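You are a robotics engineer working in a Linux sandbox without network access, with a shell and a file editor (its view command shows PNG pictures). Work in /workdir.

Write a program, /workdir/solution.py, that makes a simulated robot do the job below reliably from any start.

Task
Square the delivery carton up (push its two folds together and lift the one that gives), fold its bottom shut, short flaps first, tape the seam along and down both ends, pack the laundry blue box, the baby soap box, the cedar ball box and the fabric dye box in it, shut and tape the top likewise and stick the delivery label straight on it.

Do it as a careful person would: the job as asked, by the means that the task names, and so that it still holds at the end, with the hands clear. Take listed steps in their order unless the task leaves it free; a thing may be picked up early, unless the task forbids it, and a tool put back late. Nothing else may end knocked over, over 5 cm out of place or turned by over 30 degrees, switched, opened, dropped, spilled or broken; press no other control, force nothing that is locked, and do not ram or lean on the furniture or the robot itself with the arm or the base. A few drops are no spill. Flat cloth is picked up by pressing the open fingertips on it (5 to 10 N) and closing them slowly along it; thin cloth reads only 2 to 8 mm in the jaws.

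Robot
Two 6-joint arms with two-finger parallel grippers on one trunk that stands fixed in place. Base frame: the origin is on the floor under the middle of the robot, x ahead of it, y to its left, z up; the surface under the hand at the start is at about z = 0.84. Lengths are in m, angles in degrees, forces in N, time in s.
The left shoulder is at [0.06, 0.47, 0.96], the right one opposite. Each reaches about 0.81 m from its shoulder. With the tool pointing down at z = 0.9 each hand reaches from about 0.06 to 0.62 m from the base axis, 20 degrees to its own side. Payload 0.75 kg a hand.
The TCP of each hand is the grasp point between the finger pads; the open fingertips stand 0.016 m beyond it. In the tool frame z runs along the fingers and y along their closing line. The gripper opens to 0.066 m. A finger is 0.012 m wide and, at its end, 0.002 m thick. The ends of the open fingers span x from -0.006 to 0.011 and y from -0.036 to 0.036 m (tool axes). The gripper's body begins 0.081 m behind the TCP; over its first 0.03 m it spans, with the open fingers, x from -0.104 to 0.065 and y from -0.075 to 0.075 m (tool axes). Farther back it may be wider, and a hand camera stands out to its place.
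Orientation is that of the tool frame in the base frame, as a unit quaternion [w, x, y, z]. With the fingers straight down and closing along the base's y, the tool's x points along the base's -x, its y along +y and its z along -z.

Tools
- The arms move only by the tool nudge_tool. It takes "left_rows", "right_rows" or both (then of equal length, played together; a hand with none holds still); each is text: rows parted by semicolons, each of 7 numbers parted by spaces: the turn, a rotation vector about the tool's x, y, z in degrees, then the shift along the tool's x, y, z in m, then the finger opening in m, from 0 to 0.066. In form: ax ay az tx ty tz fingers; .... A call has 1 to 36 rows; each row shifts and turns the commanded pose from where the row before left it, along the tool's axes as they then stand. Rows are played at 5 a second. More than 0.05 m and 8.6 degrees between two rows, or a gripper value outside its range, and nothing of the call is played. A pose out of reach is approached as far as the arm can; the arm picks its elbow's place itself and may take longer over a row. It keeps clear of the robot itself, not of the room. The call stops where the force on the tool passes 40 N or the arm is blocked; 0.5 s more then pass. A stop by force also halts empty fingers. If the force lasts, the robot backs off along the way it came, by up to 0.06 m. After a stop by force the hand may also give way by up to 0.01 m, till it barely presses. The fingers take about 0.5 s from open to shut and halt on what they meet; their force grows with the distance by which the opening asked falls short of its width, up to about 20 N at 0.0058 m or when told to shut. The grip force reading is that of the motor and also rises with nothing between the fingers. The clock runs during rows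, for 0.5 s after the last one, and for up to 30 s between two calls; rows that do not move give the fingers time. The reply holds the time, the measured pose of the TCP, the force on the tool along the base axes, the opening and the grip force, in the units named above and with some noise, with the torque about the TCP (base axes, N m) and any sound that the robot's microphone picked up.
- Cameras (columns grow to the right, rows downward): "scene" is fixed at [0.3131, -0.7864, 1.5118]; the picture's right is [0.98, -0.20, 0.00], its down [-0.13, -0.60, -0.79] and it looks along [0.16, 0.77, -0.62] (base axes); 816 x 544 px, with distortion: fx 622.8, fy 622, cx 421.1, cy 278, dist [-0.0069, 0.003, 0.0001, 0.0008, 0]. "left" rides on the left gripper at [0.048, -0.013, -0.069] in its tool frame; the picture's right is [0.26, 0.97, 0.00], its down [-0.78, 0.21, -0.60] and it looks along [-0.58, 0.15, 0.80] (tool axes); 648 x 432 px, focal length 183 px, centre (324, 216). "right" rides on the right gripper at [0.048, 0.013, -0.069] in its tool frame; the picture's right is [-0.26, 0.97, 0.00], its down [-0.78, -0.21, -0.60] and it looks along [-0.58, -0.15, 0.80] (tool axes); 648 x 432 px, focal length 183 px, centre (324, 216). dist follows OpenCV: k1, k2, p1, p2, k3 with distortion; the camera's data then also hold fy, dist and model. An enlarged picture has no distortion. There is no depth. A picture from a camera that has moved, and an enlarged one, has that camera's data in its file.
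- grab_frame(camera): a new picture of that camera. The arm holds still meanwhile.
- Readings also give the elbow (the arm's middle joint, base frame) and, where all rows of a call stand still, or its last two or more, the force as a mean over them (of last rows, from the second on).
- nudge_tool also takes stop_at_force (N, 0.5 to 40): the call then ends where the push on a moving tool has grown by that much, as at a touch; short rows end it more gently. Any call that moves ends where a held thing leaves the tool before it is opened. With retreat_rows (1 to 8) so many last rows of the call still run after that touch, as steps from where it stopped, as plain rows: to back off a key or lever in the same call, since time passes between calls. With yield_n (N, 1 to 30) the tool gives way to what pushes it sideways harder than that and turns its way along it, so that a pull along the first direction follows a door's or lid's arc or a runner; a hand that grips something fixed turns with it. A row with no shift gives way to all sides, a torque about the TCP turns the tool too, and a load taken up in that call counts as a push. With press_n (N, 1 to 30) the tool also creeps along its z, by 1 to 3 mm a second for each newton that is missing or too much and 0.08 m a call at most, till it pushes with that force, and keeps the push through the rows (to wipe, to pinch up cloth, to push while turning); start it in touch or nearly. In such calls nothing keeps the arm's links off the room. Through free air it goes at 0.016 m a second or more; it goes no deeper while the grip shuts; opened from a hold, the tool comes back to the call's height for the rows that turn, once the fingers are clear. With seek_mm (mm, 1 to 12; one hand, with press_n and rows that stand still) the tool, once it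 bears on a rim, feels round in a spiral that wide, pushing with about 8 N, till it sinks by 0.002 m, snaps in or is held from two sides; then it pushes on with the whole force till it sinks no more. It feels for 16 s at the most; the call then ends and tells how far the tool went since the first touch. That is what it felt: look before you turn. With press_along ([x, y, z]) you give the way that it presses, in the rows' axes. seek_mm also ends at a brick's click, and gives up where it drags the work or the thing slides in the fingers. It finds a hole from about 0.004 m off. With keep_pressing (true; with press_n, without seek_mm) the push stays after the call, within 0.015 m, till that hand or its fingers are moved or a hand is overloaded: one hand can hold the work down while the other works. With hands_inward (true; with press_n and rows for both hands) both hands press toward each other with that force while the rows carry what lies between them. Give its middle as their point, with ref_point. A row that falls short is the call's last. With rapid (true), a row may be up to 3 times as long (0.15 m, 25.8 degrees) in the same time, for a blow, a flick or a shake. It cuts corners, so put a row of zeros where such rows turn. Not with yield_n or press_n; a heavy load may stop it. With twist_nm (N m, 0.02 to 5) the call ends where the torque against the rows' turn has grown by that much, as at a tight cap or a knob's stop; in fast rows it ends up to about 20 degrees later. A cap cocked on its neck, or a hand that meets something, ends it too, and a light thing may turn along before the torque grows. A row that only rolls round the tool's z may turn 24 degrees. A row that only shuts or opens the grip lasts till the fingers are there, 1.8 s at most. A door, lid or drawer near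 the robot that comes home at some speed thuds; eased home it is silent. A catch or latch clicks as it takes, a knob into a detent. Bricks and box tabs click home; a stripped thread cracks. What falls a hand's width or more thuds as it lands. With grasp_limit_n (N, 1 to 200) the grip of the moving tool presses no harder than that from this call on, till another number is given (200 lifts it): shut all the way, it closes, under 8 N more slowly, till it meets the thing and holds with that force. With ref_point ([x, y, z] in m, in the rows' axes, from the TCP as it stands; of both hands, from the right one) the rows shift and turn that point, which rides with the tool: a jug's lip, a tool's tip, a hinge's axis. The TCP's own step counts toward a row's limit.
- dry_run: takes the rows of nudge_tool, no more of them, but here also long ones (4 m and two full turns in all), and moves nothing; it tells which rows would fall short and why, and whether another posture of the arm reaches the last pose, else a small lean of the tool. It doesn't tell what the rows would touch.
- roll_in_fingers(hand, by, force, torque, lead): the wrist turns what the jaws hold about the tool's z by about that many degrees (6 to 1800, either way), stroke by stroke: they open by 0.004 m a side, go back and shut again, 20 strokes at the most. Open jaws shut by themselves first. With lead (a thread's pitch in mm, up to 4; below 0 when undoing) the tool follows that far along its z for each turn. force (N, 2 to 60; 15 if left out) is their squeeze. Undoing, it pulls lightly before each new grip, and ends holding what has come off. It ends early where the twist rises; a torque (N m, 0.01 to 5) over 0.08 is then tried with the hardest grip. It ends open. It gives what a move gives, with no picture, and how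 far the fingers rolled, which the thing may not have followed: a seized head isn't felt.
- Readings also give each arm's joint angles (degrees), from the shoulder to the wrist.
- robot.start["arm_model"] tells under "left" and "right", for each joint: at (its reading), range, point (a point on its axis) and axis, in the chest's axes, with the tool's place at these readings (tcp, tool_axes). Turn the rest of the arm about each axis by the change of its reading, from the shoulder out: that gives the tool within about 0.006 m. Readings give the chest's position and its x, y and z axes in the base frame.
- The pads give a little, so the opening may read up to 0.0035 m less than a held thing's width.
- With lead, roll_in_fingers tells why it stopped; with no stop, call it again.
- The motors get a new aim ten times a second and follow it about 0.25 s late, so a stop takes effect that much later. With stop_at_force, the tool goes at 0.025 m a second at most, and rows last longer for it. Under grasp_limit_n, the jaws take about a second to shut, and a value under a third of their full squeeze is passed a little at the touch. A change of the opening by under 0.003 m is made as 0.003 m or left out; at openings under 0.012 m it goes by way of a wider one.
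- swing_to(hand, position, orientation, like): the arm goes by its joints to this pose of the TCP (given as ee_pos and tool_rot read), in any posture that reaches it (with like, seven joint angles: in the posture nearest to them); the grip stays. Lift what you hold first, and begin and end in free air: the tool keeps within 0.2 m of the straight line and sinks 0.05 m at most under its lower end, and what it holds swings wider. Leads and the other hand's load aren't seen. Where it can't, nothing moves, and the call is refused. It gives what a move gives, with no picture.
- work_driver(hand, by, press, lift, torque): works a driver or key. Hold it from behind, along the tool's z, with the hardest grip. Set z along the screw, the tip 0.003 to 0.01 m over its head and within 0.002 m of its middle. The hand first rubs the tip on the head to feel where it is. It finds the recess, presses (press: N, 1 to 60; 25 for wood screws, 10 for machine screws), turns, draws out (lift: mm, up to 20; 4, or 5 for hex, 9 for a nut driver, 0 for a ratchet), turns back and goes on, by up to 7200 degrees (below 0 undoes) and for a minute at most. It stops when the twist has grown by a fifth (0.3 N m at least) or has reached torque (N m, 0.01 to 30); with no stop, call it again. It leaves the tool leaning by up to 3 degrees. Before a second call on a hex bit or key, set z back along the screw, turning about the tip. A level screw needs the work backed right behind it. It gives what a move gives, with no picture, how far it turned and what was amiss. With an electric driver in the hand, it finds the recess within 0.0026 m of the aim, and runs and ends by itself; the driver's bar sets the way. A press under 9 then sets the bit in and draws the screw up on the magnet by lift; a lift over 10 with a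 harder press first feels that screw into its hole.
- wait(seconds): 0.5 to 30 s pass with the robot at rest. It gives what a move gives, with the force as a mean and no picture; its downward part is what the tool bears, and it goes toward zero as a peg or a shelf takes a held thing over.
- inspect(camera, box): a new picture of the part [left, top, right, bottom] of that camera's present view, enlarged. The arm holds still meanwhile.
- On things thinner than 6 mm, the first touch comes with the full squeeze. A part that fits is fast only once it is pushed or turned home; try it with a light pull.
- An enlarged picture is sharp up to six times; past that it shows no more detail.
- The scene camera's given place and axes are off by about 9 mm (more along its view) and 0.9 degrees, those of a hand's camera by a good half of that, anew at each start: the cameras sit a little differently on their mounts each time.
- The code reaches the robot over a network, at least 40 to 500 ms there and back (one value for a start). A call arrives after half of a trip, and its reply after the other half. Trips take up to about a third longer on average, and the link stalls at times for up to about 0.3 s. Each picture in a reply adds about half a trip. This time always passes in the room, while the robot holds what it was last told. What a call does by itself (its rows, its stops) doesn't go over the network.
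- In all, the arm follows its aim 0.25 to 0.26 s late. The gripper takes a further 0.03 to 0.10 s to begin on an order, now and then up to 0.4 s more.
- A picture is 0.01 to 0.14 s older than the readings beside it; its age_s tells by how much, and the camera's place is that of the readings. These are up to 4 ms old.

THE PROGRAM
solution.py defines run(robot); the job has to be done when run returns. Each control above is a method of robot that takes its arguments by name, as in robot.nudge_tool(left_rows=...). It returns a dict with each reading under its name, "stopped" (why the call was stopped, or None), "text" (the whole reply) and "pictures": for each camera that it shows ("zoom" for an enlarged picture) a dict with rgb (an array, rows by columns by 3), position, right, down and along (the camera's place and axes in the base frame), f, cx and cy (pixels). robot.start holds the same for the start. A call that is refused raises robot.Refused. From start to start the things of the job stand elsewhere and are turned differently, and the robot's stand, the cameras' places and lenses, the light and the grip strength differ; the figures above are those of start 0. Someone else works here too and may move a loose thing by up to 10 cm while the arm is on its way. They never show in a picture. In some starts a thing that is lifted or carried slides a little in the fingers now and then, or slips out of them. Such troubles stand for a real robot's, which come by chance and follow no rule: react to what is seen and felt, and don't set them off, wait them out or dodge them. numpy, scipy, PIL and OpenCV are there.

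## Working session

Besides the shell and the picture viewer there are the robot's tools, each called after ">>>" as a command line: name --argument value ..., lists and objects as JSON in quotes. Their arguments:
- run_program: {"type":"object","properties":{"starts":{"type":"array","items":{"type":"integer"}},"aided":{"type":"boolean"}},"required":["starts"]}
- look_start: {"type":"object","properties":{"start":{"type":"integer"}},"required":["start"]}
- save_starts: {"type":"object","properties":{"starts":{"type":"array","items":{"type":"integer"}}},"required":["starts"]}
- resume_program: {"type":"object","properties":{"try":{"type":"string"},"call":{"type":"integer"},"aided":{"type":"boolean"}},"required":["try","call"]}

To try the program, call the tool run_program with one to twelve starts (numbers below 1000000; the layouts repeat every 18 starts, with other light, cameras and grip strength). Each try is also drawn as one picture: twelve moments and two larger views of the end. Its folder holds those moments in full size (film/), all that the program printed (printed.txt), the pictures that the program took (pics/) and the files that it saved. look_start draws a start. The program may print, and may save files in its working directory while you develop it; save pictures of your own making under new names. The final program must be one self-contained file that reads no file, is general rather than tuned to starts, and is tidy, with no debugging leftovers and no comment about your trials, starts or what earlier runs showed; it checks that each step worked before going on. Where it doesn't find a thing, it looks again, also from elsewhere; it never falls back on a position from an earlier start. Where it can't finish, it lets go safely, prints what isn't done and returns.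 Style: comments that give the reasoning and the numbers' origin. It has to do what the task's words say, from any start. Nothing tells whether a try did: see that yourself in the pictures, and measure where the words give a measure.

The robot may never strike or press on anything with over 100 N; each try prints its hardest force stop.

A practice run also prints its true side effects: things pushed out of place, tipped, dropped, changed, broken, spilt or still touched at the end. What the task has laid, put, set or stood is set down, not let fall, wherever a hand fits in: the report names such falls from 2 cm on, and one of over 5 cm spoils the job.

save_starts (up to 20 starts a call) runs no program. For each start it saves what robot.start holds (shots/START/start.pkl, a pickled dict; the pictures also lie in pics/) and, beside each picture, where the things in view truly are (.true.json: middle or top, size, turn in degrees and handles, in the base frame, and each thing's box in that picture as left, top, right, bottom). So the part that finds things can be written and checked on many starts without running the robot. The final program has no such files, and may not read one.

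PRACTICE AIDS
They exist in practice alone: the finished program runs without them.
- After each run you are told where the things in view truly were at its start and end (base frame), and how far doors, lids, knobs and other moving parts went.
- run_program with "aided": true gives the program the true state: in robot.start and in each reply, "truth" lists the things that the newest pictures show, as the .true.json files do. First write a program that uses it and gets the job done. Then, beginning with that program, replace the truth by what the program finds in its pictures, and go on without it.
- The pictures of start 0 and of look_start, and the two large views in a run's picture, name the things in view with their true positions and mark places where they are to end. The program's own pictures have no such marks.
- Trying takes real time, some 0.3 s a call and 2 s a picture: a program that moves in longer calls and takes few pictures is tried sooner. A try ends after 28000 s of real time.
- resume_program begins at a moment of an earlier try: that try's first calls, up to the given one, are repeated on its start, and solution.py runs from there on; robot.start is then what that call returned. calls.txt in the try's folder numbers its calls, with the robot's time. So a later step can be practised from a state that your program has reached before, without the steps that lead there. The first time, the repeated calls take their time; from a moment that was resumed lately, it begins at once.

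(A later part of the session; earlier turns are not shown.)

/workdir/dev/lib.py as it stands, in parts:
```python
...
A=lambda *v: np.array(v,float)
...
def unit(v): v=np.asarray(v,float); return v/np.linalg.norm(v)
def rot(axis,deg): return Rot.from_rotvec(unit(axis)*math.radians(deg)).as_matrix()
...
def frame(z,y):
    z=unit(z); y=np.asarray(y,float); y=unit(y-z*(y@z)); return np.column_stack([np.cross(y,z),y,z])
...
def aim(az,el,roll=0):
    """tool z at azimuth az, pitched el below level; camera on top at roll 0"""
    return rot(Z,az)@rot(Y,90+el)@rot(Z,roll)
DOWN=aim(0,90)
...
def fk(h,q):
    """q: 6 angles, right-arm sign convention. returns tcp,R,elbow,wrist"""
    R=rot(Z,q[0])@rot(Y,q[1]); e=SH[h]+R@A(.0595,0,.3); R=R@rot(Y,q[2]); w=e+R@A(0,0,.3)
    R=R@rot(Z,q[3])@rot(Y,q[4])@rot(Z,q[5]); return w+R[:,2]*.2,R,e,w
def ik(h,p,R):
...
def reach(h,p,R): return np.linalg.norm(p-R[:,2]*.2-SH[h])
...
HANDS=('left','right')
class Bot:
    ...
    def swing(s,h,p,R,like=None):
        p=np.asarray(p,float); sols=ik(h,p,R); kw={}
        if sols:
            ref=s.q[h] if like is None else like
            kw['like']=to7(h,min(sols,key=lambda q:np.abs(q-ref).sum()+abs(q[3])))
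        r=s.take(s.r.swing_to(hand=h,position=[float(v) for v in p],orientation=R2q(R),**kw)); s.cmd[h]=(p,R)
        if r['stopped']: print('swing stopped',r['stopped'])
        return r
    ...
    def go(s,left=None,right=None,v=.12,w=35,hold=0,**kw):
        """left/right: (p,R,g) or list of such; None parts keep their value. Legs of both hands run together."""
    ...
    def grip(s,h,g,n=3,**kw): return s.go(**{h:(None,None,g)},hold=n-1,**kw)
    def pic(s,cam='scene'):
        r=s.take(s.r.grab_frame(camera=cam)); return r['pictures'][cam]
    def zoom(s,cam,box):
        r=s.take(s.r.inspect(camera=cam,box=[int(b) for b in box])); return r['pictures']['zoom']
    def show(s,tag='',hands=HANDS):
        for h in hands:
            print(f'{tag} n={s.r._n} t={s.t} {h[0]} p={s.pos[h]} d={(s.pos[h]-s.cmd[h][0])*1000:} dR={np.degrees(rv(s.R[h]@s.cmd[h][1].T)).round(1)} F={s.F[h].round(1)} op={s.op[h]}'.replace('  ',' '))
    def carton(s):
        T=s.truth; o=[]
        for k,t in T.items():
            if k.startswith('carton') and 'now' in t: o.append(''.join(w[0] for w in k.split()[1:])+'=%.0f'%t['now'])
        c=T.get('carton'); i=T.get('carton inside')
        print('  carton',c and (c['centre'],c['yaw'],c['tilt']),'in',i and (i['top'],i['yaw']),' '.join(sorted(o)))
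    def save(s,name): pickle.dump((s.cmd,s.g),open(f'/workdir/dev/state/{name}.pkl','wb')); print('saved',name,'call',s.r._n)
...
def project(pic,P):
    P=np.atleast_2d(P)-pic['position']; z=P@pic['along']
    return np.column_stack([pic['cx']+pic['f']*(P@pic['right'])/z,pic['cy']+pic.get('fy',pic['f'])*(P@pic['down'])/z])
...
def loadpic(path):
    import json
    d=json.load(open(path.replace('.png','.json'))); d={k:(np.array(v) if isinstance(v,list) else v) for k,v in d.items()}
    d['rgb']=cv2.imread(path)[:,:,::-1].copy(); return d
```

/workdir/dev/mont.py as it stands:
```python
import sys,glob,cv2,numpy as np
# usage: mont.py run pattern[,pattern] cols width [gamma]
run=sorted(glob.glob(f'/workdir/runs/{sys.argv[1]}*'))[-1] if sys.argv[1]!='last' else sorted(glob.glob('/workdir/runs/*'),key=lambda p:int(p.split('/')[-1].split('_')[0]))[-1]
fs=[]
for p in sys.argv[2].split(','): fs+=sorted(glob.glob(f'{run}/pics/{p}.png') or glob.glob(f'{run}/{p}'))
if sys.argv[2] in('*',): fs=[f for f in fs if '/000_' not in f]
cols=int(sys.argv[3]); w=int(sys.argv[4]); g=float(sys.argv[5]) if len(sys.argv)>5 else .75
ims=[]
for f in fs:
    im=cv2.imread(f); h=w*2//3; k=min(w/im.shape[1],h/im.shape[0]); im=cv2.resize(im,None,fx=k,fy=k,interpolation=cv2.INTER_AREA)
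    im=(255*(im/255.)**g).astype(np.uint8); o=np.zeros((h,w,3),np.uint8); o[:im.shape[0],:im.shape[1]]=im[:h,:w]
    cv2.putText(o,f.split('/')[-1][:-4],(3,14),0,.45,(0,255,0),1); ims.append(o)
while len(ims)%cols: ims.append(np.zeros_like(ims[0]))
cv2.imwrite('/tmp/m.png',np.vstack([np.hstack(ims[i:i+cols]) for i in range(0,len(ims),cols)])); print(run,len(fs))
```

View /tmp/m.png

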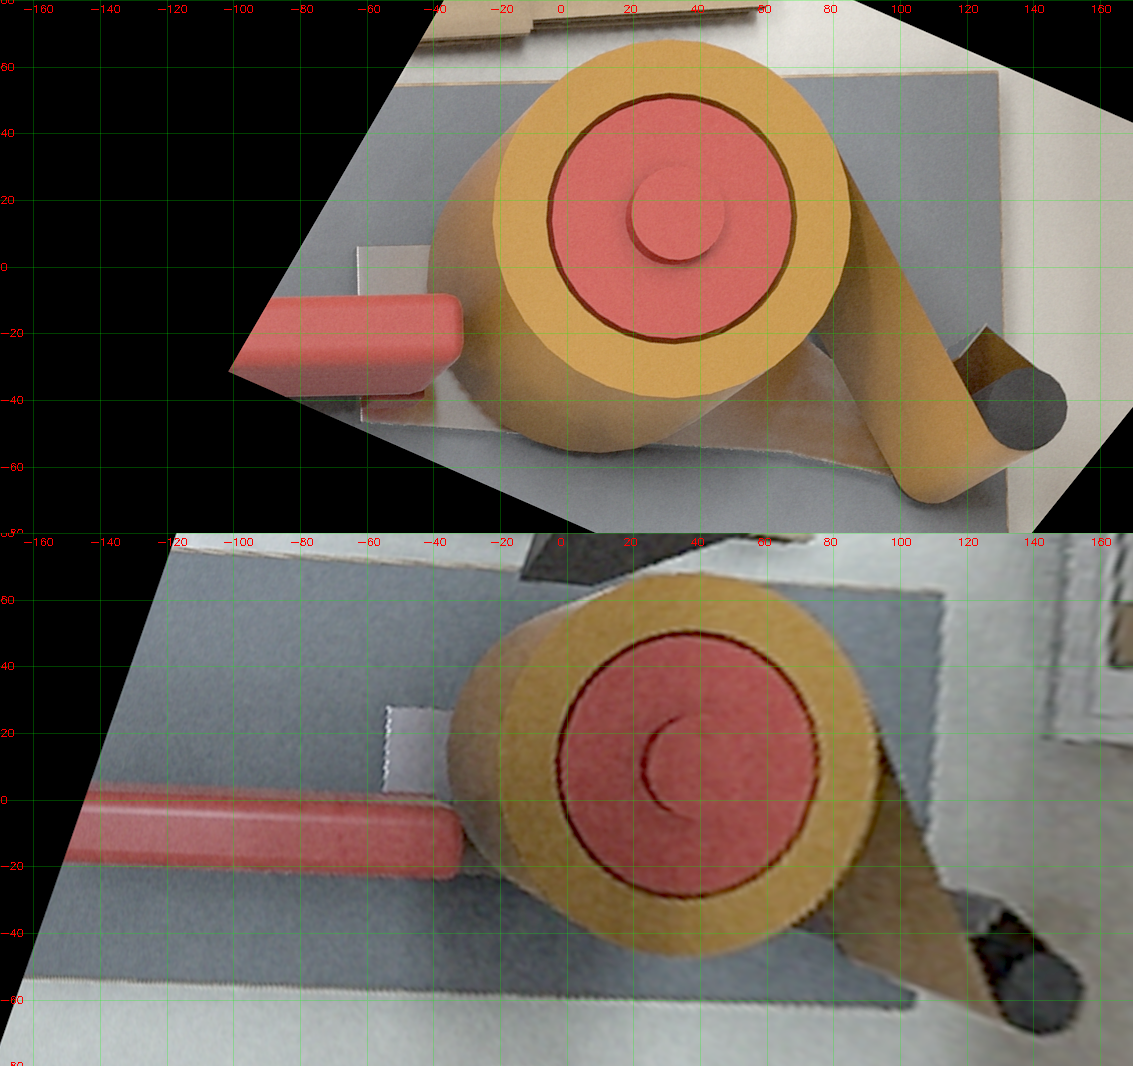

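```bash
cd /workdir; cat > /workdir/solution.py <<'E'
import sys; sys.path.insert(0,'/workdir/dev')
from lib import *
def run(robot):
    b=Bot(robot); sc=robot.start['pictures']['scene']
    def zoomat(cam,pic,P,half):
        u,v=project(pic,P)[0]; H,W=pic['rgb'].shape[:2]
        u=np.clip(u,half*1.5,W-half*1.5); v=np.clip(v,half,H-half)
        b.zoom(cam,[u-half*1.5,v-half,u+half*1.5,v+half])
    p=A(.47,-.2,1.0); d=unit(p-sc['position']); side=unit(np.cross(d,Z))
    for R,g in ((frame(side,d),0.0),(frame(side,np.cross(d,side)),.066)):
        if R[2,0]>0 or R[1,0]<-.5: R=R@rot(Z,180)
        b.swing('right',p+side*.07,R); b.grip('right',g); zoomat('scene',sc,p,110); print(b.pos['right'],b.R['right'])
    RL=aim(-50,65); RR=aim(90,72)
    b.swing('right',(.42,-.385,.95),RR); b.swing('left',(.42,.012,.95),RL)
    b.go(left=(A(.42,.012,.885),None,0),right=(A(.42,-.39,.885),None,0)); b.show('hover')
    for h in HANDS:
        c=b.cmd[h][0]-b.pos[h]
        b.go(**{h:(b.cmd[h][0]-A(0,0,.04),)},v=.025,stop_at_force=6); b.show('touch',[h]); print(b.last['text'][:300])
    b.pic(); b.carton()
    b.go(left=(b.cmd['left'][0],),right=(b.cmd['right'][0],)); b.show('still')
E
```

```text
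(no output)
```

>>> run_program --starts '[0]' --aided true

```text
start 0: the program ran to its end; ended at 20 s after 13 calls; force stops 0; side effects: pc soap is still touched; picture: runs/007_start0/film.png
truly, at the start (base frame, m): laundry blue box middle [0.439, 0.193, 0.869], turned -89.0 degrees; delivery carton inside top [0.4, -0.115, 0.918], turned -90.0 degrees; baby soap box middle [0.442, 0.083, 0.868], turned -89.0 degrees; cedar ball box middle [0.354, 0.191, 0.87], turned -89.0 degrees; fabric dye box middle [0.357, 0.081, 0.867], turned -89.0 degrees; delivery label middle [0.566, 0.141, 0.926], turned -89.0 degrees; delivery carton left bottom flap middle [0.36, -0.08, 0.848], turned to 0.0 degrees (shut 90.0, open 0.0); goods board middle [0.486, 0.139, 0.845], turned -89.0 degrees; delivery carton front bottom flap middle [0.356, -0.115, 0.842], turned to 0.0 degrees (shut 90.0, open 0.0); delivery carton left wall middle [0.445, -0.08, 0.848], turned to 2.0 degrees (shut 90.0, open 0.0); delivery carton back bottom flap middle [0.356, -0.265, 0.851], turned to 0.0 degrees (shut 90.0, open 0.0); label feeder middle [0.592, 0.142, 0.888], turned -89.0 degrees; delivery carton right bottom flap middle [0.36, -0.3, 0.844], turned to -0.0 degrees (shut 90.0, open 0.0); delivery carton back wall middle [0.445, -0.265, 0.851], turned to 178.0 degrees (shut 90.0, open 0.0); delivery carton left top flap middle [0.53, -0.08, 0.848], turned to 0.0 degrees (shut 90.0, open 0.0); delivery carton front top flap middle [0.534, -0.115, 0.842], turned to 0.0 degrees (shut 90.0, open 0.0)
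truly, at the end (base frame, m): laundry blue box middle [0.439, 0.193, 0.869], turned -89.0 degrees; delivery carton inside top [0.4, -0.115, 0.918], turned -90.0 degrees; baby soap box middle [0.443, 0.083, 0.868], turned -87.0 degrees; cedar ball box middle [0.354, 0.191, 0.87], turned -89.0 degrees; fabric dye box middle [0.357, 0.081, 0.867], turned -89.0 degrees; delivery label middle [0.566, 0.141, 0.926], turned -89.0 degrees; delivery carton left wall middle [0.445, -0.08, 0.848], turned to 2.0 degrees (shut 90.0, open 0.0); delivery carton right wall middle [0.445, -0.3, 0.844], turned to 2.0 degrees (shut 90.0, open 0.0); tape gun board middle [0.463, -0.473, 0.845], turned -86.0 degrees; red tape gun middle [0.463, -0.471, 0.88], turned 4.0 degrees; delivery carton right bottom flap middle [0.36, -0.3, 0.844], turned to -0.0 degrees (shut 90.0, open 0.0); delivery carton left bottom flap middle [0.36, -0.08, 0.848], turned to 0.0 degrees (shut 90.0, open 0.0); delivery carton back wall middle [0.445, -0.265, 0.851], turned to 178.0 degrees (shut 90.0, open 0.0); goods board middle [0.486, 0.139, 0.845], turned -89.0 degrees; delivery carton back bottom flap middle [0.356, -0.265, 0.851], turned to 0.0 degrees (shut 90.0, open 0.0); delivery carton left top flap middle [0.53, -0.08, 0.848], turned to 0.0 degrees (shut 90.0, open 0.0)
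truly, parts that move: delivery carton left bottom flap turns from 90 (shut) to 0 (open) degrees: 0 at the start, 0 to 0 on the way, 0 at the end; delivery carton front bottom flap turns from 90 (shut) to 0 (open) degrees: 0 at the start, 0 to 0 on the way, 0 at the end; delivery carton left wall turns from 90 (shut) to 0 (open) degrees: 2 at the start, 2 to 2 on the way, 2 at the end; delivery carton back bottom flap turns from 90 (shut) to 0 (open) degrees: 0 at the start, 0 to 0 on the way, 0 at the end; delivery carton right bottom flap turns from 90 (shut) to 0 (open) degrees: -0 at the start, -0 to -0 on the way, -0 at the end; delivery carton back wall turns from 90 (shut) to 0 (open) degrees: 178 at the start, 178 to 178 on the way, 178 at the end; delivery carton left top flap turns from 90 (shut) to 0 (open) degrees: 0 at the start, 0 to 0 on the way, 0 at the end; delivery carton front top flap turns from 90 (shut) to 0 (open) degrees: 0 at the start, 0 to 0 on the way, 0 at the end
[ 0.5377 -0.2174  0.9971] [[ 0.1724 -0.1891  0.9667]
 [ 0.6241 -0.7383 -0.2558]
 [ 0.7621  0.6474 -0.0092]]
[ 0.5375 -0.218   0.9952] [[ 0.1924  0.1752  0.9656]
 [ 0.7371  0.6237 -0.26  ]
 [-0.6478  0.7618 -0.0091]]
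hover n=10 t=15.8 l p=[0.4191 0.013 0.8825] d=[-0.9 1. -2.5] dR=[0.5 0.4 0. ] F=[ 2.7 -1.7 4.1] op=0.0
hover n=10 t=15.8 r p=[ 0.4193 -0.3892 0.8861] d=[-0.7 0.8 1.1] dR=[-0.4 0.2 0.4] F=[2.6 0.1 4.9] op=0.0
STOPPED: stopped in row 8 (left hand): the force on the tool changed by as much as was asked; the commanded pose now lies on the row's line, as far along as the tool got
touch n=11 t=18.1 l p=[0.4186 0.0104 0.8565] d=[0. 0. 0.] dR=[0. 0. 0.] F=[-4.1 4.4 -0.7] op=0.0
t: 18.1
left_ee_pos: [0.4186, 0.0104, 0.8565]
left_tool_rot: [0.196, 0.414, 0.884, -0.092]
left_contact_force: [-4.1, 4.4, -0.7]
left_torque: [-0.21, -0.28, -0.06]
left_opening: 0.0
left_grip_force: 15.5
left_joint angles: [52.3, 36.7, 0.0, 78.5, -1.3, 39.9, 3.0]
left_elbow: [0.199, 0.2899, 1.1651]

STOPPED: stopped in row 3 (right hand): the force on the tool changed by as much as was asked; the commanded pose now lies on the row's line, as far along as the tool got
touch n=12 t=19.3 r p=[ 0.4174 -0.3887 0.8816] d=[0. 0. 0.] dR=[0. 0. 0.] F=[-4.3 -0.9 -4.2] op=0.0
t: 19.3
left_ee_pos: [0.4185, 0.0105, 0.8565]
left_tool_rot: [0.196, 0.414, 0.884, -0.092]
left_contact_force: [-2.5, 4.4, -1.0]
left_torque: [-0.21, -0.19, -0.01]
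left_opening: 0.0
left_grip_force: 15.4
left_joint angles: [52.3, 36.7, 0.0, 78.5, -1.3, 40.0, 3.0]
left_elbow: [0.199, 0.2899, 1.1651]

  carton None in ([0.4, -0.115, 0.918], -90.0) bbf=0 bw=178 lbf=0 ltf=0 lw=2 rbf=-0 rw=2
still n=14 t=20.2 l p=[0.4186 0.0105 0.8566] d=[0. 0.1 0.1] dR=[0. 0. 0.] F=[-3.6 4. -0.9] op=0.0
still n=14 t=20.2 r p=[ 0.4176 -0.3887 0.8818] d=[0.2 0. 0.2] dR=[0. 0. 0.] F=[-3.3 0.3 -3.5] op=0.0
```

```bash
cd /workdir; python3 dev/mont.py last '*' 2 720 0.6
```

```text
/workdir/runs/007_start0 3
```

View /tmp/m.png

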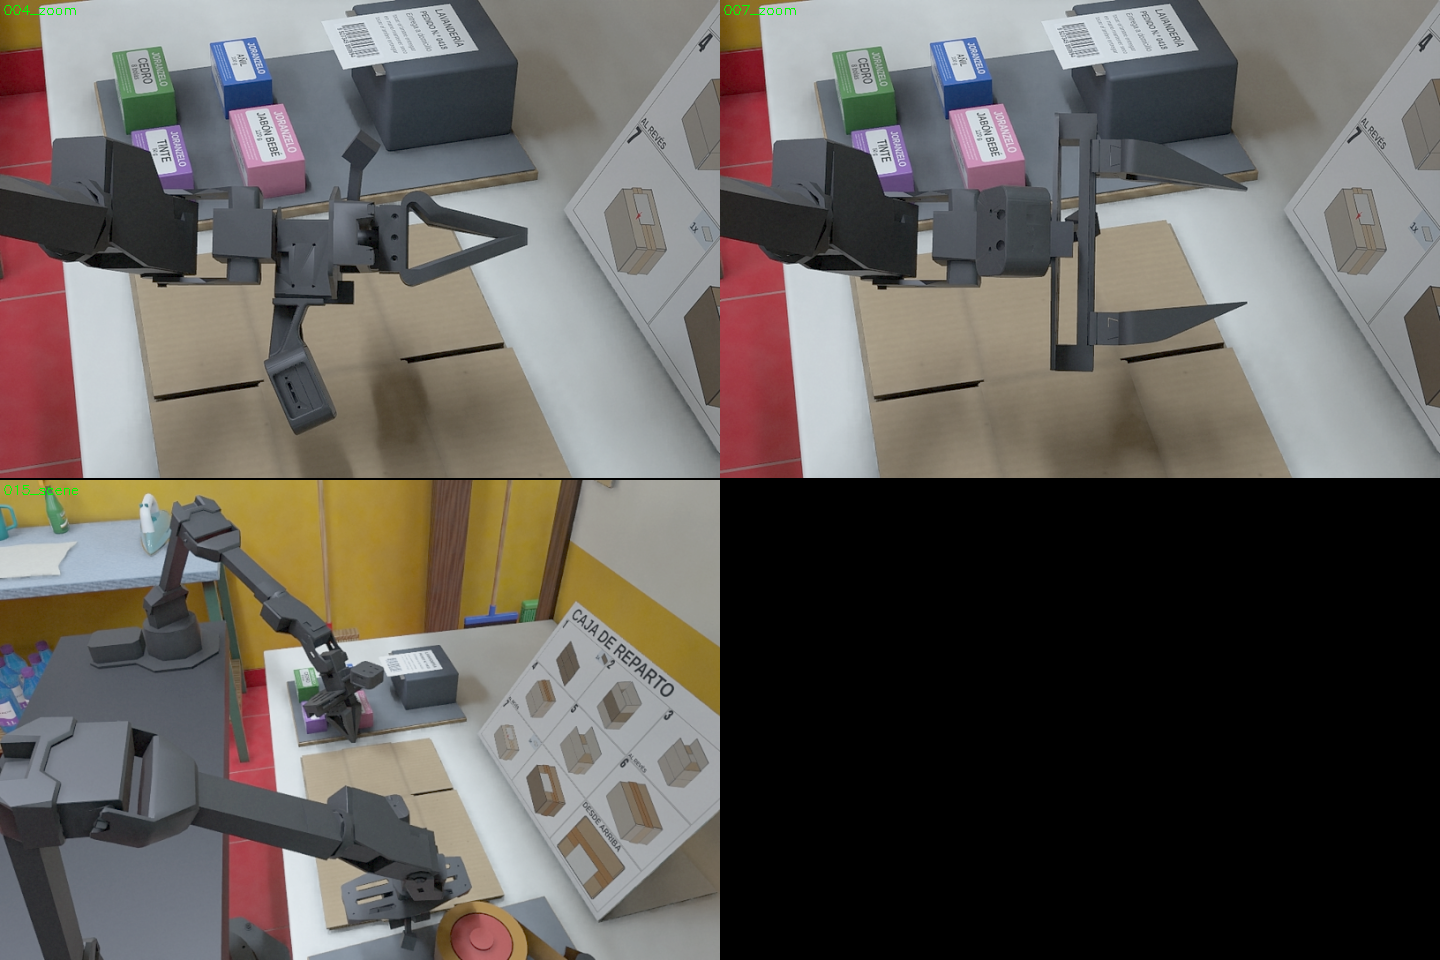

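```bash
cd /workdir; cat > /tmp/g.py <<'E'
import sys; sys.path.insert(0,'/workdir/dev')
from lib import *
def rect(pic,o,a,b,u0,u1,v0,v1,res):
    u=np.arange(u0,u1,res); v=np.arange(v1,v0,-res); U,V=np.meshgrid(u,v)
    P=o+U.reshape(-1,1)*a+V.reshape(-1,1)*b
    uv=project(pic,P).reshape(len(v),len(u),2).astype(np.float32)
    im=cv2.remap(pic['rgb'][:,:,::-1].copy(),uv[...,0],uv[...,1],cv2.INTER_CUBIC); im=(255*(im/255.)**.5).astype(np.uint8)
    for k in np.arange(-.4,.4,.02):
        x=int(round((k-u0)/res)); y=int(round((v1-k)/res))
        o=im.copy(); cv2.line(o,(x,0),(x,im.shape[0]),(0,255,0),1); cv2.line(o,(0,y),(im.shape[1],y),(0,255,0),1); im=cv2.addWeighted(im,.75,o,.25,0)
        cv2.putText(im,'%d'%round(k*1000),(x-10,12),0,.35,(0,0,255)); cv2.putText(im,'%d'%round(k*1000),(0,y+3),0,.35,(0,0,255))
    return im
R1=np.array([[ 0.1724,-0.1891,0.9667],[0.6241,-0.7383,-0.2558],[0.7621,0.6474,-0.0092]]);R2=np.array([[ 0.1924,0.1752,0.9656],[0.7371,0.6237,-0.26],[-0.6478,0.7618,-0.0091]])
a=rect(loadpic('runs/007_start0/pics/004_zoom.png'),A(.5377,-.2174,.9971),R1[:,2],R1[:,0],-.3,.04,-.13,.09,.0004)
b=rect(loadpic('runs/007_start0/pics/007_zoom.png'),A(.5375,-.218,.9952),R2[:,2],R2[:,1],-.3,.04,-.09,.09,.0004)
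cv2.imwrite('/tmp/m.png',np.vstack([a,b]))
E
python3 /tmp/g.py
```

```text
(no output)
```

View /tmp/m.png

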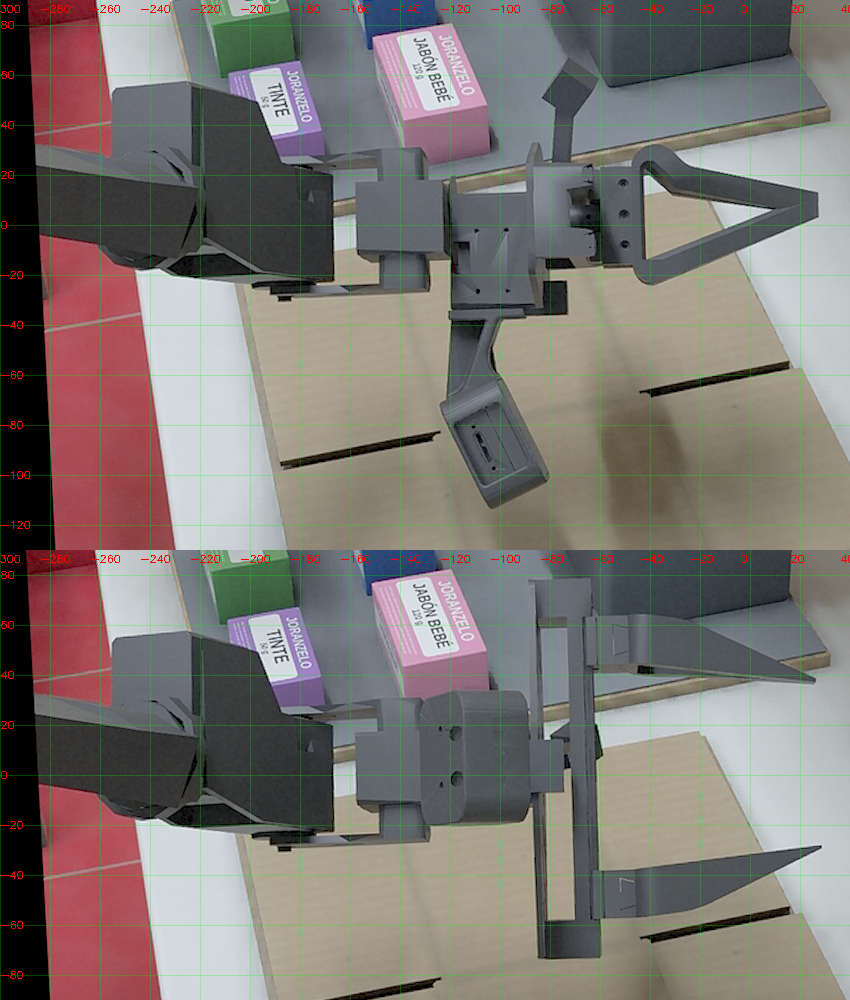

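```bash
cd /workdir; cat >> dev/lib.py <<'E'
def press(b,h,d,n=2,rows=8,**kw):
    """creep along base direction d until pushing with n newtons"""
    p0,R=b.cmd[h]; off=p0-b.pos[h]
    r=b.go(**{h:(None,)},hold=rows-1,press_n=n,press_along=[float(v) for v in R.T@unit(d)],**kw)
    b.cmd[h]=(b.pos[h]+off,R)
    extra=[l for l in r['text'].split('\n') if not l.startswith(('left','right','chest','t:','truth'))]
    if extra: print('   ',' '.join(extra)[:300])
    return r
E
cat > /workdir/solution.py <<'E'
import sys; sys.path.insert(0,'/workdir/dev')
from lib import *
def run(robot):
    b=Bot(robot)
    RL=aim(-15,65); RR=aim(90,75)
    b.swing('right',(.41,-.385,.97),RR); b.swing('left',(.41,.012,.97),RL)
    b.go(left=(A(.41,.012,.88),None,0),right=(A(.41,-.386,.88),None,0)); b.show('hover')
    for h in HANDS:
        press(b,h,-Z,2,10); b.show('touch',[h])
    b.go(left=(b.cmd['left'][0]+A(0,0,.002),),right=(b.cmd['right'][0]+A(0,0,.002),)); b.show('still')
    b.go(left=(b.cmd['left'][0]+A(0,-.012,0),),right=(b.cmd['right'][0]+A(0,.014,0),),v=.03); b.show('in'); b.pic(); b.carton()
    p0=b.cmd['right'][0].copy()
    def at(a): 
        a=math.radians(a); return p0+A(0,.15*(1-math.cos(a)),.15*math.sin(a))
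    for a0,a1 in ((2,15),(15,45),(45,90),(90,110)):
        b.go(right=[(at(a),) for a in np.arange(a0,a1+.1,3)],v=.06); b.show(str(a1),['right']); b.carton()
        if a1>20: b.pic(); b.carton()
    b.save('sq110')
    b.go(right=[(at(a),) for a in np.arange(110,50,-3)],v=.06); b.pic(); b.carton()
E
```

```text
(no output)
```

>>> run_program --starts '[0]' --aided true

```text
start 0: the program ran to its end; ended at 28 s after 17 calls; force stops 0; side effects: none; picture: runs/008_start0/film.png
truly, at the start (base frame, m): laundry blue box middle [0.439, 0.193, 0.869], turned -89.0 degrees; delivery carton inside top [0.4, -0.115, 0.918], turned -90.0 degrees; baby soap box middle [0.442, 0.083, 0.868], turned -89.0 degrees; cedar ball box middle [0.354, 0.191, 0.87], turned -89.0 degrees; fabric dye box middle [0.357, 0.081, 0.867], turned -89.0 degrees; delivery label middle [0.566, 0.141, 0.926], turned -89.0 degrees; delivery carton left bottom flap middle [0.36, -0.08, 0.848], turned to 0.0 degrees (shut 90.0, open 0.0); goods board middle [0.486, 0.139, 0.845], turned -89.0 degrees; delivery carton front bottom flap middle [0.356, -0.115, 0.842], turned to 0.0 degrees (shut 90.0, open 0.0); delivery carton left wall middle [0.445, -0.08, 0.848], turned to 2.0 degrees (shut 90.0, open 0.0); delivery carton back bottom flap middle [0.356, -0.265, 0.851], turned to 0.0 degrees (shut 90.0, open 0.0); label feeder middle [0.592, 0.142, 0.888], turned -89.0 degrees; delivery carton right bottom flap middle [0.36, -0.3, 0.844], turned to -0.0 degrees (shut 90.0, open 0.0); delivery carton back wall middle [0.445, -0.265, 0.851], turned to 178.0 degrees (shut 90.0, open 0.0); delivery carton left top flap middle [0.53, -0.08, 0.848], turned to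 0.0 degrees (shut 90.0, open 0.0); delivery carton front top flap middle [0.534, -0.115, 0.842], turned to 0.0 degrees (shut 90.0, open 0.0)
truly, at the end (base frame, m): laundry blue box middle [0.439, 0.193, 0.869], turned -89.0 degrees; delivery carton inside top [0.4, -0.115, 0.918], turned -90.0 degrees; baby soap box middle [0.442, 0.083, 0.868], turned -89.0 degrees; cedar ball box middle [0.354, 0.191, 0.87], turned -89.0 degrees; fabric dye box middle [0.357, 0.081, 0.867], turned -89.0 degrees; delivery label middle [0.566, 0.141, 0.926], turned -89.0 degrees; delivery carton left wall middle [0.445, -0.08, 0.848], turned to 2.0 degrees (shut 90.0, open 0.0); delivery carton left bottom flap middle [0.36, -0.08, 0.848], turned to 0.0 degrees (shut 90.0, open 0.0); delivery carton right wall middle [0.445, -0.3, 0.844], turned to 2.0 degrees (shut 90.0, open 0.0); delivery carton back wall middle [0.445, -0.265, 0.851], turned to 178.0 degrees (shut 90.0, open 0.0); delivery carton front bottom flap middle [0.356, -0.115, 0.842], turned to 0.0 degrees (shut 90.0, open 0.0); delivery carton right bottom flap middle [0.36, -0.3, 0.844], turned to -0.0 degrees (shut 90.0, open 0.0); delivery carton back bottom flap middle [0.356, -0.265, 0.851], turned to 0.0 degrees (shut 90.0, open 0.0); goods board middle [0.486, 0.139, 0.845], turned -89.0 degrees; delivery carton left top flap middle [0.53, -0.08, 0.848], turned to 0.0 degrees (shut 90.0, open 0.0); delivery carton front top flap middle [0.534, -0.115, 0.842], turned to 0.0 degrees (shut 90.0, open 0.0)
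truly, parts that move: delivery carton left bottom flap turns from 90 (shut) to 0 (open) degrees: 0 at the start, 0 to 0 on the way, 0 at the end; delivery carton front bottom flap turns from 90 (shut) to 0 (open) degrees: 0 at the start, 0 to 0 on the way, 0 at the end; delivery carton left wall turns from 90 (shut) to 0 (open) degrees: 2 at the start, 2 to 2 on the way, 2 at the end; delivery carton back bottom flap turns from 90 (shut) to 0 (open) degrees: 0 at the start, 0 to 0 on the way, 0 at the end; delivery carton right bottom flap turns from 90 (shut) to 0 (open) degrees: -0 at the start, -0 to -0 on the way, -0 at the end; delivery carton back wall turns from 90 (shut) to 0 (open) degrees: 178 at the start, 178 to 178 on the way, 178 at the end; delivery carton left top flap turns from 90 (shut) to 0 (open) degrees: 0 at the start, 0 to 0 on the way, 0 at the end; delivery carton front top flap turns from 90 (shut) to 0 (open) degrees: 0 at the start, 0 to 0 on the way, 0 at the end
hover n=4 t=5.4 l p=[0.4087 0.0145 0.8767] d=[-1.3 2.5 -3.3] dR=[0.4 0.4 0.2] F=[ 2.3 -2.6 3.9] op=0.0
hover n=4 t=5.4 r p=[ 0.4108 -0.3869 0.8799] d=[ 0.8 -0.9 -0.1] dR=[-0.3 0.2 0. ] F=[2.4 0.4 4.8] op=0.0
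touch n=5 t=8.0 l p=[0.409 0.0125 0.862 ] d=[-1.3 2.5 -3.3] dR=[-0.1 0.1 0. ] F=[ 1.8 -3.  5.3] op=0.0
touch n=6 t=10.6 r p=[ 0.4107 -0.3868 0.8716] d=[ 0.2 -0.8 -2. ] dR=[-0.2 0.2 -0.1] F=[2.8 0.4 5.8] op=0.0
still n=7 t=11.3 l p=[0.409 0.0124 0.8619] d=[-1.3 2.4 -5.4] dR=[-0. -0.2 0.1] F=[ 0.9 -3.4 6.5] op=0.0
still n=7 t=11.3 r p=[ 0.4099 -0.387  0.871 ] d=[-0.6 -1. -4.6] dR=[-0.3 0.3 -0. ] F=[3.4 0.6 3.3] op=0.0
in n=8 t=12.5 l p=[0.4105 0.0071 0.8612] d=[ 0.2 9.1 -6.1] dR=[0.5 0.1 0.4] F=[-8. 15.4 2.3] op=0.0
in n=8 t=12.5 r p=[ 0.4074 -0.3742 0.8708] d=[-3.1 -2.2 -4.8] dR=[-0.3 0.6 0.2] F=[-4. -0.9 2.8] op=0.0
  carton None in ([0.4, -0.115, 0.918], -90.0) bbf=0 bw=178 fbf=0 lbf=0 lw=2 rbf=-0 rw=2
15 n=10 t=14.2 r p=[ 0.4042 -0.3709 0.8933] d=[ -6.3   -3.3556 -18.5883] dR=[-0.5 2.6 -0.2] F=[ 0. -0.7 -7.6] op=0.0
  carton None in ([0.4, -0.115, 0.918], -90.0) bbf=0 bw=178 fbf=0 lbf=0 lw=2 rbf=-0 rw=2
45 n=11 t=17.1 r p=[ 0.4064 -0.3312 0.9621] d=[ -4.1  -3.134 -19.566] dR=[-0.8 2.7 -0.1] F=[ 0.2 -0.6 -8.7] op=0.0
  carton None in ([0.4, -0.115, 0.918], -90.0) bbf=0 bw=178 fbf=0 lbf=0 ltf=0 lw=2 rbf=-0 rtf=-0 rw=2
  carton None in ([0.4, -0.115, 0.918], -90.0) bbf=0 bw=178 fbf=0 lbf=0 ltf=0 lw=2 rbf=-0 rtf=-0 rw=2
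90 n=13 t=21.0 r p=[ 0.4084 -0.2254 1.0171] d=[-2.1 -3.4 -8.5] dR=[-0.5 0.8 -0.1] F=[-12.8 -6.3 -6.2] op=0.0
  carton None in ([0.4, -0.115, 0.918], -90.0) bbf=0 bw=178 fbf=0 ftf=0 lbf=0 ltf=0 lw=2 rbf=-0 rw=2
  carton None in ([0.4, -0.115, 0.918], -90.0) bbf=0 bw=178 fbf=0 ftf=0 lbf=0 ltf=0 lw=2 rbf=-0 rw=2
110 n=15 t=23.1 r p=[ 0.4081 -0.1795 1.009 ] d=[-2.4  -3.8525 -9.2585] dR=[-0.8 1.2 -0. ] F=[-11.2 -8.4 -4.2] op=0.0
  carton None in ([0.4, -0.115, 0.918], -90.0) bbf=0 bw=178 fbf=0 ftf=0 lbf=0 ltf=0 lw=2 rbf=-0 rw=2
  carton None in ([0.4, -0.115, 0.918], -90.0) bbf=0 bw=178 fbf=0 ftf=0 lbf=0 ltf=0 lw=2 rbf=-0 rw=2
saved sq110 call 16
  carton None in ([0.4, -0.115, 0.918], -90.0) bbf=0 bw=178 fbf=0 ftf=0 lbf=0 ltf=0 lw=2 rbf=-0 rw=2
```

```bash
cd /workdir; python3 dev/mont.py last '*' 3 480 0.7
```

```text
/workdir/runs/008_start0 5
```

View /tmp/m.png

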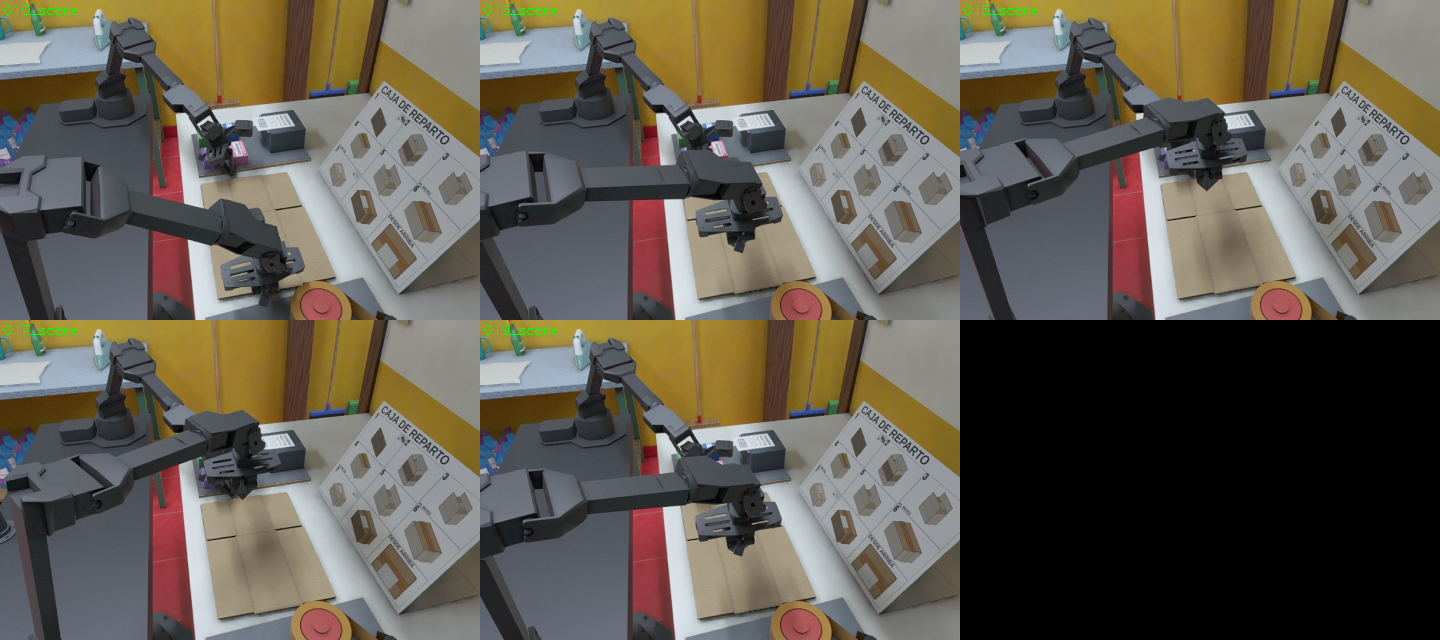

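```bash
cd /workdir; cat > /workdir/solution.py <<'E'
import sys; sys.path.insert(0,'/workdir/dev')
from lib import *
def run(robot):
    b=Bot(robot); rng=np.random.default_rng(int(abs(b.pos['left'][0])*1e4)); log=[]
    c=np.array(b.truth['carton left wall']['centre'])+A(0,-.11,0)
    def rec(h,kind,pic=None):
        r=b.last
        log.append(dict(h=h,kind=kind,cmd=b.cmd[h],q=b.q[h],p=b.pos[h],R=b.R[h],F=b.F[h],T=np.array(r.get(h+'_torque',[0,0,0])),pic=pic,g=b.g[h]))
    park={'left':(A(.25,.42,1.1),DOWN),'right':(A(.25,-.5,1.1),DOWN)}
    for h in HANDS: b.swing(h,*park[h])
    sc=b.pic()
    for h in HANDS:
        k=0
        while k<22:
            p=c+A(rng.uniform(-.15,.08),rng.uniform(-.2,.25),rng.uniform(.18,.3)); R=aim(rng.uniform(-120,120),rng.uniform(5,110),rng.choice([0,0,90,-90,180])+rng.uniform(-30,30))
            s=ik(h,p,R)
            if not s or reach(h,p,R)>.585 or abs(s[0][4])<12 or abs(s[0][3])>140 or abs(s[0][5])>150 or s[0][4]>110: continue
            cam=p+R@A(.048,0,-.069); al=R@A(-.58,.15*(1 if h=='left' else -1),.8)
            if unit(c-cam)@al<.8: continue
            try: b.swing(h,p,R,like=s[0])
            except robot.Refused: continue
            k+=1; rec(h,'swing')
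            for j in range(2):
                q=s[0]+rng.choice([-1,1],6)*A(3,3.5,4.5,6,6,6)*rng.uniform(.8,1.2); p1,R1=fk(h,q)[:2]
                if j: p1,R1=p,R
                if p1[2]<1.0: continue
                b.go(**{h:(p1,R1)},v=.08,hold=1); last=b.last; rec(h,'nudge')
            pic=b.pic(h); log[-1]['pic']=pic
        b.swing(h,*park[h])
    pickle.dump(dict(log=log,c=c,scene=sc,truth=b.truth),open('log.pkl','wb'))
E
```

```text
(no output)
```

>>> run_program --starts '[0,3,8]' --aided true

```text
start 0: the program ran to its end; ended at 242 s after 178 calls; force stops 0; side effects: none; picture: runs/009_start0/film.png
truly, at the start (base frame, m): laundry blue box middle [0.439, 0.193, 0.869], turned -89.0 degrees; delivery carton inside top [0.4, -0.115, 0.918], turned -90.0 degrees; baby soap box middle [0.442, 0.083, 0.868], turned -89.0 degrees; cedar ball box middle [0.354, 0.191, 0.87], turned -89.0 degrees; fabric dye box middle [0.357, 0.081, 0.867], turned -89.0 degrees; delivery label middle [0.566, 0.141, 0.926], turned -89.0 degrees; delivery carton left bottom flap middle [0.36, -0.08, 0.848], turned to 0.0 degrees (shut 90.0, open 0.0); goods board middle [0.486, 0.139, 0.845], turned -89.0 degrees; delivery carton front bottom flap middle [0.356, -0.115, 0.842], turned to 0.0 degrees (shut 90.0, open 0.0); delivery carton left wall middle [0.445, -0.08, 0.848], turned to 2.0 degrees (shut 90.0, open 0.0); delivery carton back bottom flap middle [0.356, -0.265, 0.851], turned to 0.0 degrees (shut 90.0, open 0.0); label feeder middle [0.592, 0.142, 0.888], turned -89.0 degrees; delivery carton right bottom flap middle [0.36, -0.3, 0.844], turned to -0.0 degrees (shut 90.0, open 0.0); delivery carton back wall middle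 [0.445, -0.265, 0.851], turned to 178.0 degrees (shut 90.0, open 0.0); delivery carton left top flap middle [0.53, -0.08, 0.848], turned to 0.0 degrees (shut 90.0, open 0.0); delivery carton front top flap middle [0.534, -0.115, 0.842], turned to 0.0 degrees (shut 90.0, open 0.0)
truly, at the end (base frame, m): delivery carton middle [0.445, -0.115, 0.842], turned -90.0 degrees; laundry blue box middle [0.439, 0.193, 0.869], turned -89.0 degrees; delivery carton inside top [0.4, -0.115, 0.918], turned -90.0 degrees; baby soap box middle [0.442, 0.083, 0.868], turned -89.0 degrees; cedar ball box middle [0.354, 0.191, 0.87], turned -89.0 degrees; fabric dye box middle [0.357, 0.081, 0.867], turned -89.0 degrees; delivery label middle [0.566, 0.141, 0.926], turned -89.0 degrees; red tape gun middle [0.463, -0.471, 0.88], turned 4.0 degrees; tape gun board middle [0.463, -0.473, 0.845], turned -86.0 degrees; delivery carton right bottom flap middle [0.36, -0.3, 0.844], turned to -0.0 degrees (shut 90.0, open 0.0); delivery carton back bottom flap middle [0.356, -0.265, 0.851], turned to 0.0 degrees (shut 90.0, open 0.0); delivery carton right wall middle [0.445, -0.3, 0.844], turned to 2.0 degrees (shut 90.0, open 0.0); delivery carton back wall middle [0.445, -0.265, 0.851], turned to 178.0 degrees (shut 90.0, open 0.0); delivery carton right top flap middle [0.53, -0.3, 0.844], turned to -0.0 degrees (shut 90.0, open 0.0); delivery carton back top flap middle [0.534, -0.265, 0.851], turned to 0.0 degrees (shut 90.0, open 0.0); goods board middle [0.486, 0.139, 0.845], turned -89.0 degrees
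truly, parts that move: delivery carton left bottom flap turns from 90 (shut) to 0 (open) degrees: 0 at the start, 0 to 0 on the way, 0 at the end; delivery carton front bottom flap turns from 90 (shut) to 0 (open) degrees: 0 at the start, 0 to 0 on the way, 0 at the end; delivery carton left wall turns from 90 (shut) to 0 (open) degrees: 2 at the start, 2 to 2 on the way, 2 at the end; delivery carton back bottom flap turns from 90 (shut) to 0 (open) degrees: 0 at the start, 0 to 0 on the way, 0 at the end; delivery carton right bottom flap turns from 90 (shut) to 0 (open) degrees: -0 at the start, -0 to -0 on the way, -0 at the end; delivery carton back wall turns from 90 (shut) to 0 (open) degrees: 178 at the start, 178 to 178 on the way, 178 at the end; delivery carton left top flap turns from 90 (shut) to 0 (open) degrees: 0 at the start, 0 to 0 on the way, 0 at the end; delivery carton front top flap turns from 90 (shut) to 0 (open) degrees: 0 at the start, 0 to 0 on the way, 0 at the end

start 3: the program ran to its end; ended at 266 s after 174 calls; force stops 0; side effects: none; picture: runs/009_start3/film.png
truly, at the start (base frame, m): laundry blue box middle [0.438, 0.287, 0.869], turned -90.0 degrees; delivery carton inside top [0.4, -0.015, 0.918], turned -90.0 degrees; baby soap box middle [0.439, 0.177, 0.868], turned -90.0 degrees; cedar ball box middle [0.353, 0.287, 0.87], turned -90.0 degrees; fabric dye box middle [0.354, 0.177, 0.867], turned -90.0 degrees; delivery label middle [0.564, 0.233, 0.926], turned -90.0 degrees; delivery carton front bottom flap middle [0.356, -0.015, 0.842], turned to 0.0 degrees (shut 90.0, open 0.0); delivery carton left bottom flap middle [0.36, 0.02, 0.848], turned to 0.0 degrees (shut 90.0, open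 0.0); delivery carton back bottom flap middle [0.356, -0.165, 0.851], turned to 0.0 degrees (shut 90.0, open 0.0); delivery carton left wall middle [0.445, 0.02, 0.848], turned to 2.0 degrees (shut 90.0, open 0.0); delivery carton right bottom flap middle [0.36, -0.2, 0.844], turned to -0.0 degrees (shut 90.0, open 0.0); delivery carton back wall middle [0.445, -0.165, 0.851], turned to 178.0 degrees (shut 90.0, open 0.0); delivery carton right wall middle [0.445, -0.2, 0.844], turned to 2.0 degrees (shut 90.0, open 0.0); delivery carton left top flap middle [0.53, 0.02, 0.848], turned to 0.0 degrees (shut 90.0, open 0.0); delivery carton front top flap middle [0.534, -0.015, 0.842], turned to 0.0 degrees (shut 90.0, open 0.0); goods board middle [0.484, 0.232, 0.845], turned -90.0 degrees
truly, at the end (base frame, m): delivery carton middle [0.445, -0.015, 0.842], turned -90.0 degrees; laundry blue box middle [0.438, 0.287, 0.869], turned -90.0 degrees; delivery carton inside top [0.4, -0.015, 0.918], turned -90.0 degrees; baby soap box middle [0.439, 0.177, 0.868], turned -90.0 degrees; cedar ball box middle [0.353, 0.287, 0.87], turned -90.0 degrees; fabric dye box middle [0.354, 0.177, 0.867], turned -90.0 degrees; delivery label middle [0.564, 0.233, 0.926], turned -90.0 degrees; red tape gun middle [0.476, -0.385, 0.88], turned 1.0 degrees; tape gun board middle [0.477, -0.388, 0.845], turned -89.0 degrees; goods board middle [0.484, 0.232, 0.845], turned -90.0 degrees; delivery carton right bottom flap middle [0.36, -0.2, 0.844], turned to -0.0 degrees (shut 90.0, open 0.0); delivery carton back bottom flap middle [0.356, -0.165, 0.851], turned to 0.0 degrees (shut 90.0, open 0.0); delivery carton right wall middle [0.445, -0.2, 0.844], turned to 2.0 degrees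 (shut 90.0, open 0.0); label feeder middle [0.59, 0.233, 0.888], turned -90.0 degrees
truly, parts that move: delivery carton front bottom flap turns from 90 (shut) to 0 (open) degrees: 0 at the start, 0 to 0 on the way, 0 at the end; delivery carton left bottom flap turns from 90 (shut) to 0 (open) degrees: 0 at the start, 0 to 0 on the way, 0 at the end; delivery carton back bottom flap turns from 90 (shut) to 0 (open) degrees: 0 at the start, 0 to 0 on the way, 0 at the end; delivery carton left wall turns from 90 (shut) to 0 (open) degrees: 2 at the start, 2 to 2 on the way, 2 at the end; delivery carton right bottom flap turns from 90 (shut) to 0 (open) degrees: -0 at the start, -0 to -0 on the way, -0 at the end; delivery carton back wall turns from 90 (shut) to 0 (open) degrees: 178 at the start, 178 to 178 on the way, 178 at the end; delivery carton right wall turns from 90 (shut) to 0 (open) degrees: 2 at the start, 2 to 2 on the way, 2 at the end; delivery carton left top flap turns from 90 (shut) to 0 (open) degrees: 0 at the start, 0 to 0 on the way, 0 at the end

start 8: the program ran to its end; ended at 248 s after 179 calls; force stops 0; side effects: none; picture: runs/009_start8/film.png
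truly, at the start (base frame, m): delivery carton middle [0.445, -0.115, 0.842], turned -90.0 degrees; laundry blue box middle [0.435, 0.2, 0.869], turned -90.0 degrees; delivery carton inside top [0.4, -0.115, 0.918], turned -90.0 degrees; baby soap box middle [0.435, 0.09, 0.868], turned -90.0 degrees; cedar ball box middle [0.35, 0.2, 0.87], turned -90.0 degrees; fabric dye box middle [0.35, 0.09, 0.867], turned -90.0 degrees; delivery label middle [0.56, 0.145, 0.926], turned -90.0 degrees; delivery carton left bottom flap middle [0.36, -0.08, 0.848], turned to 0.0 degrees (shut 90.0, open 0.0); delivery carton front bottom flap middle [0.356, -0.115, 0.842], turned to 0.0 degrees (shut 90.0, open 0.0); goods board middle [0.48, 0.145, 0.845], turned -90.0 degrees; delivery carton left wall middle [0.445, -0.08, 0.848], turned to 2.0 degrees (shut 90.0, open 0.0); delivery carton back bottom flap middle [0.356, -0.265, 0.851], turned to 0.0 degrees (shut 90.0, open 0.0); delivery carton right bottom flap middle [0.36, -0.3, 0.844], turned to -0.0 degrees (shut 90.0, open 0.0); delivery carton back wall middle [0.445, -0.265, 0.851], turned to 178.0 degrees (shut 90.0, open 0.0); label feeder middle [0.586, 0.145, 0.888], turned -90.0 degrees; delivery carton left top flap middle [0.53, -0.08, 0.848], turned to 0.0 degrees (shut 90.0, open 0.0)
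truly, at the end (base frame, m): laundry blue box middle [0.435, 0.2, 0.869], turned -90.0 degrees; delivery carton inside top [0.4, -0.115, 0.918], turned -90.0 degrees; baby soap box middle [0.435, 0.09, 0.868], turned -90.0 degrees; cedar ball box middle [0.35, 0.2, 0.87], turned -90.0 degrees; fabric dye box middle [0.35, 0.09, 0.867], turned -90.0 degrees; delivery label middle [0.56, 0.145, 0.926], turned -90.0 degrees; red tape gun middle [0.48, -0.493, 0.88], turned 0.0 degrees; tape gun board middle [0.48, -0.495, 0.845], turned -90.0 degrees; delivery carton right bottom flap middle [0.36, -0.3, 0.844], turned to -0.0 degrees (shut 90.0, open 0.0); delivery carton back bottom flap middle [0.356, -0.265, 0.851], turned to 0.0 degrees (shut 90.0, open 0.0); delivery carton right wall middle [0.445, -0.3, 0.844], turned to 2.0 degrees (shut 90.0, open 0.0); delivery carton back wall middle [0.445, -0.265, 0.851], turned to 178.0 degrees (shut 90.0, open 0.0); delivery carton right top flap middle [0.53, -0.3, 0.844], turned to -0.0 degrees (shut 90.0, open 0.0); goods board middle [0.48, 0.145, 0.845], turned -90.0 degrees; delivery carton back top flap middle [0.534, -0.265, 0.851], turned to 0.0 degrees (shut 90.0, open 0.0)
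truly, parts that move: delivery carton left bottom flap turns from 90 (shut) to 0 (open) degrees: 0 at the start, 0 to 0 on the way, 0 at the end; delivery carton front bottom flap turns from 90 (shut) to 0 (open) degrees: 0 at the start, 0 to 0 on the way, 0 at the end; delivery carton left wall turns from 90 (shut) to 0 (open) degrees: 2 at the start, 2 to 2 on the way, 2 at the end; delivery carton back bottom flap turns from 90 (shut) to 0 (open) degrees: 0 at the start, 0 to 0 on the way, 0 at the end; delivery carton right bottom flap turns from 90 (shut) to 0 (open) degrees: -0 at the start, -0 to -0 on the way, -0 at the end; delivery carton back wall turns from 90 (shut) to 0 (open) degrees: 178 at the start, 178 to 178 on the way, 178 at the end; delivery carton left top flap turns from 90 (shut) to 0 (open) degrees: 0 at the start, 0 to 0 on the way, 0 at the end; delivery carton right wall turns from 90 (shut) to 0 (open) degrees: 2 at the start, 2 to 2 on the way, 2 at the end
```

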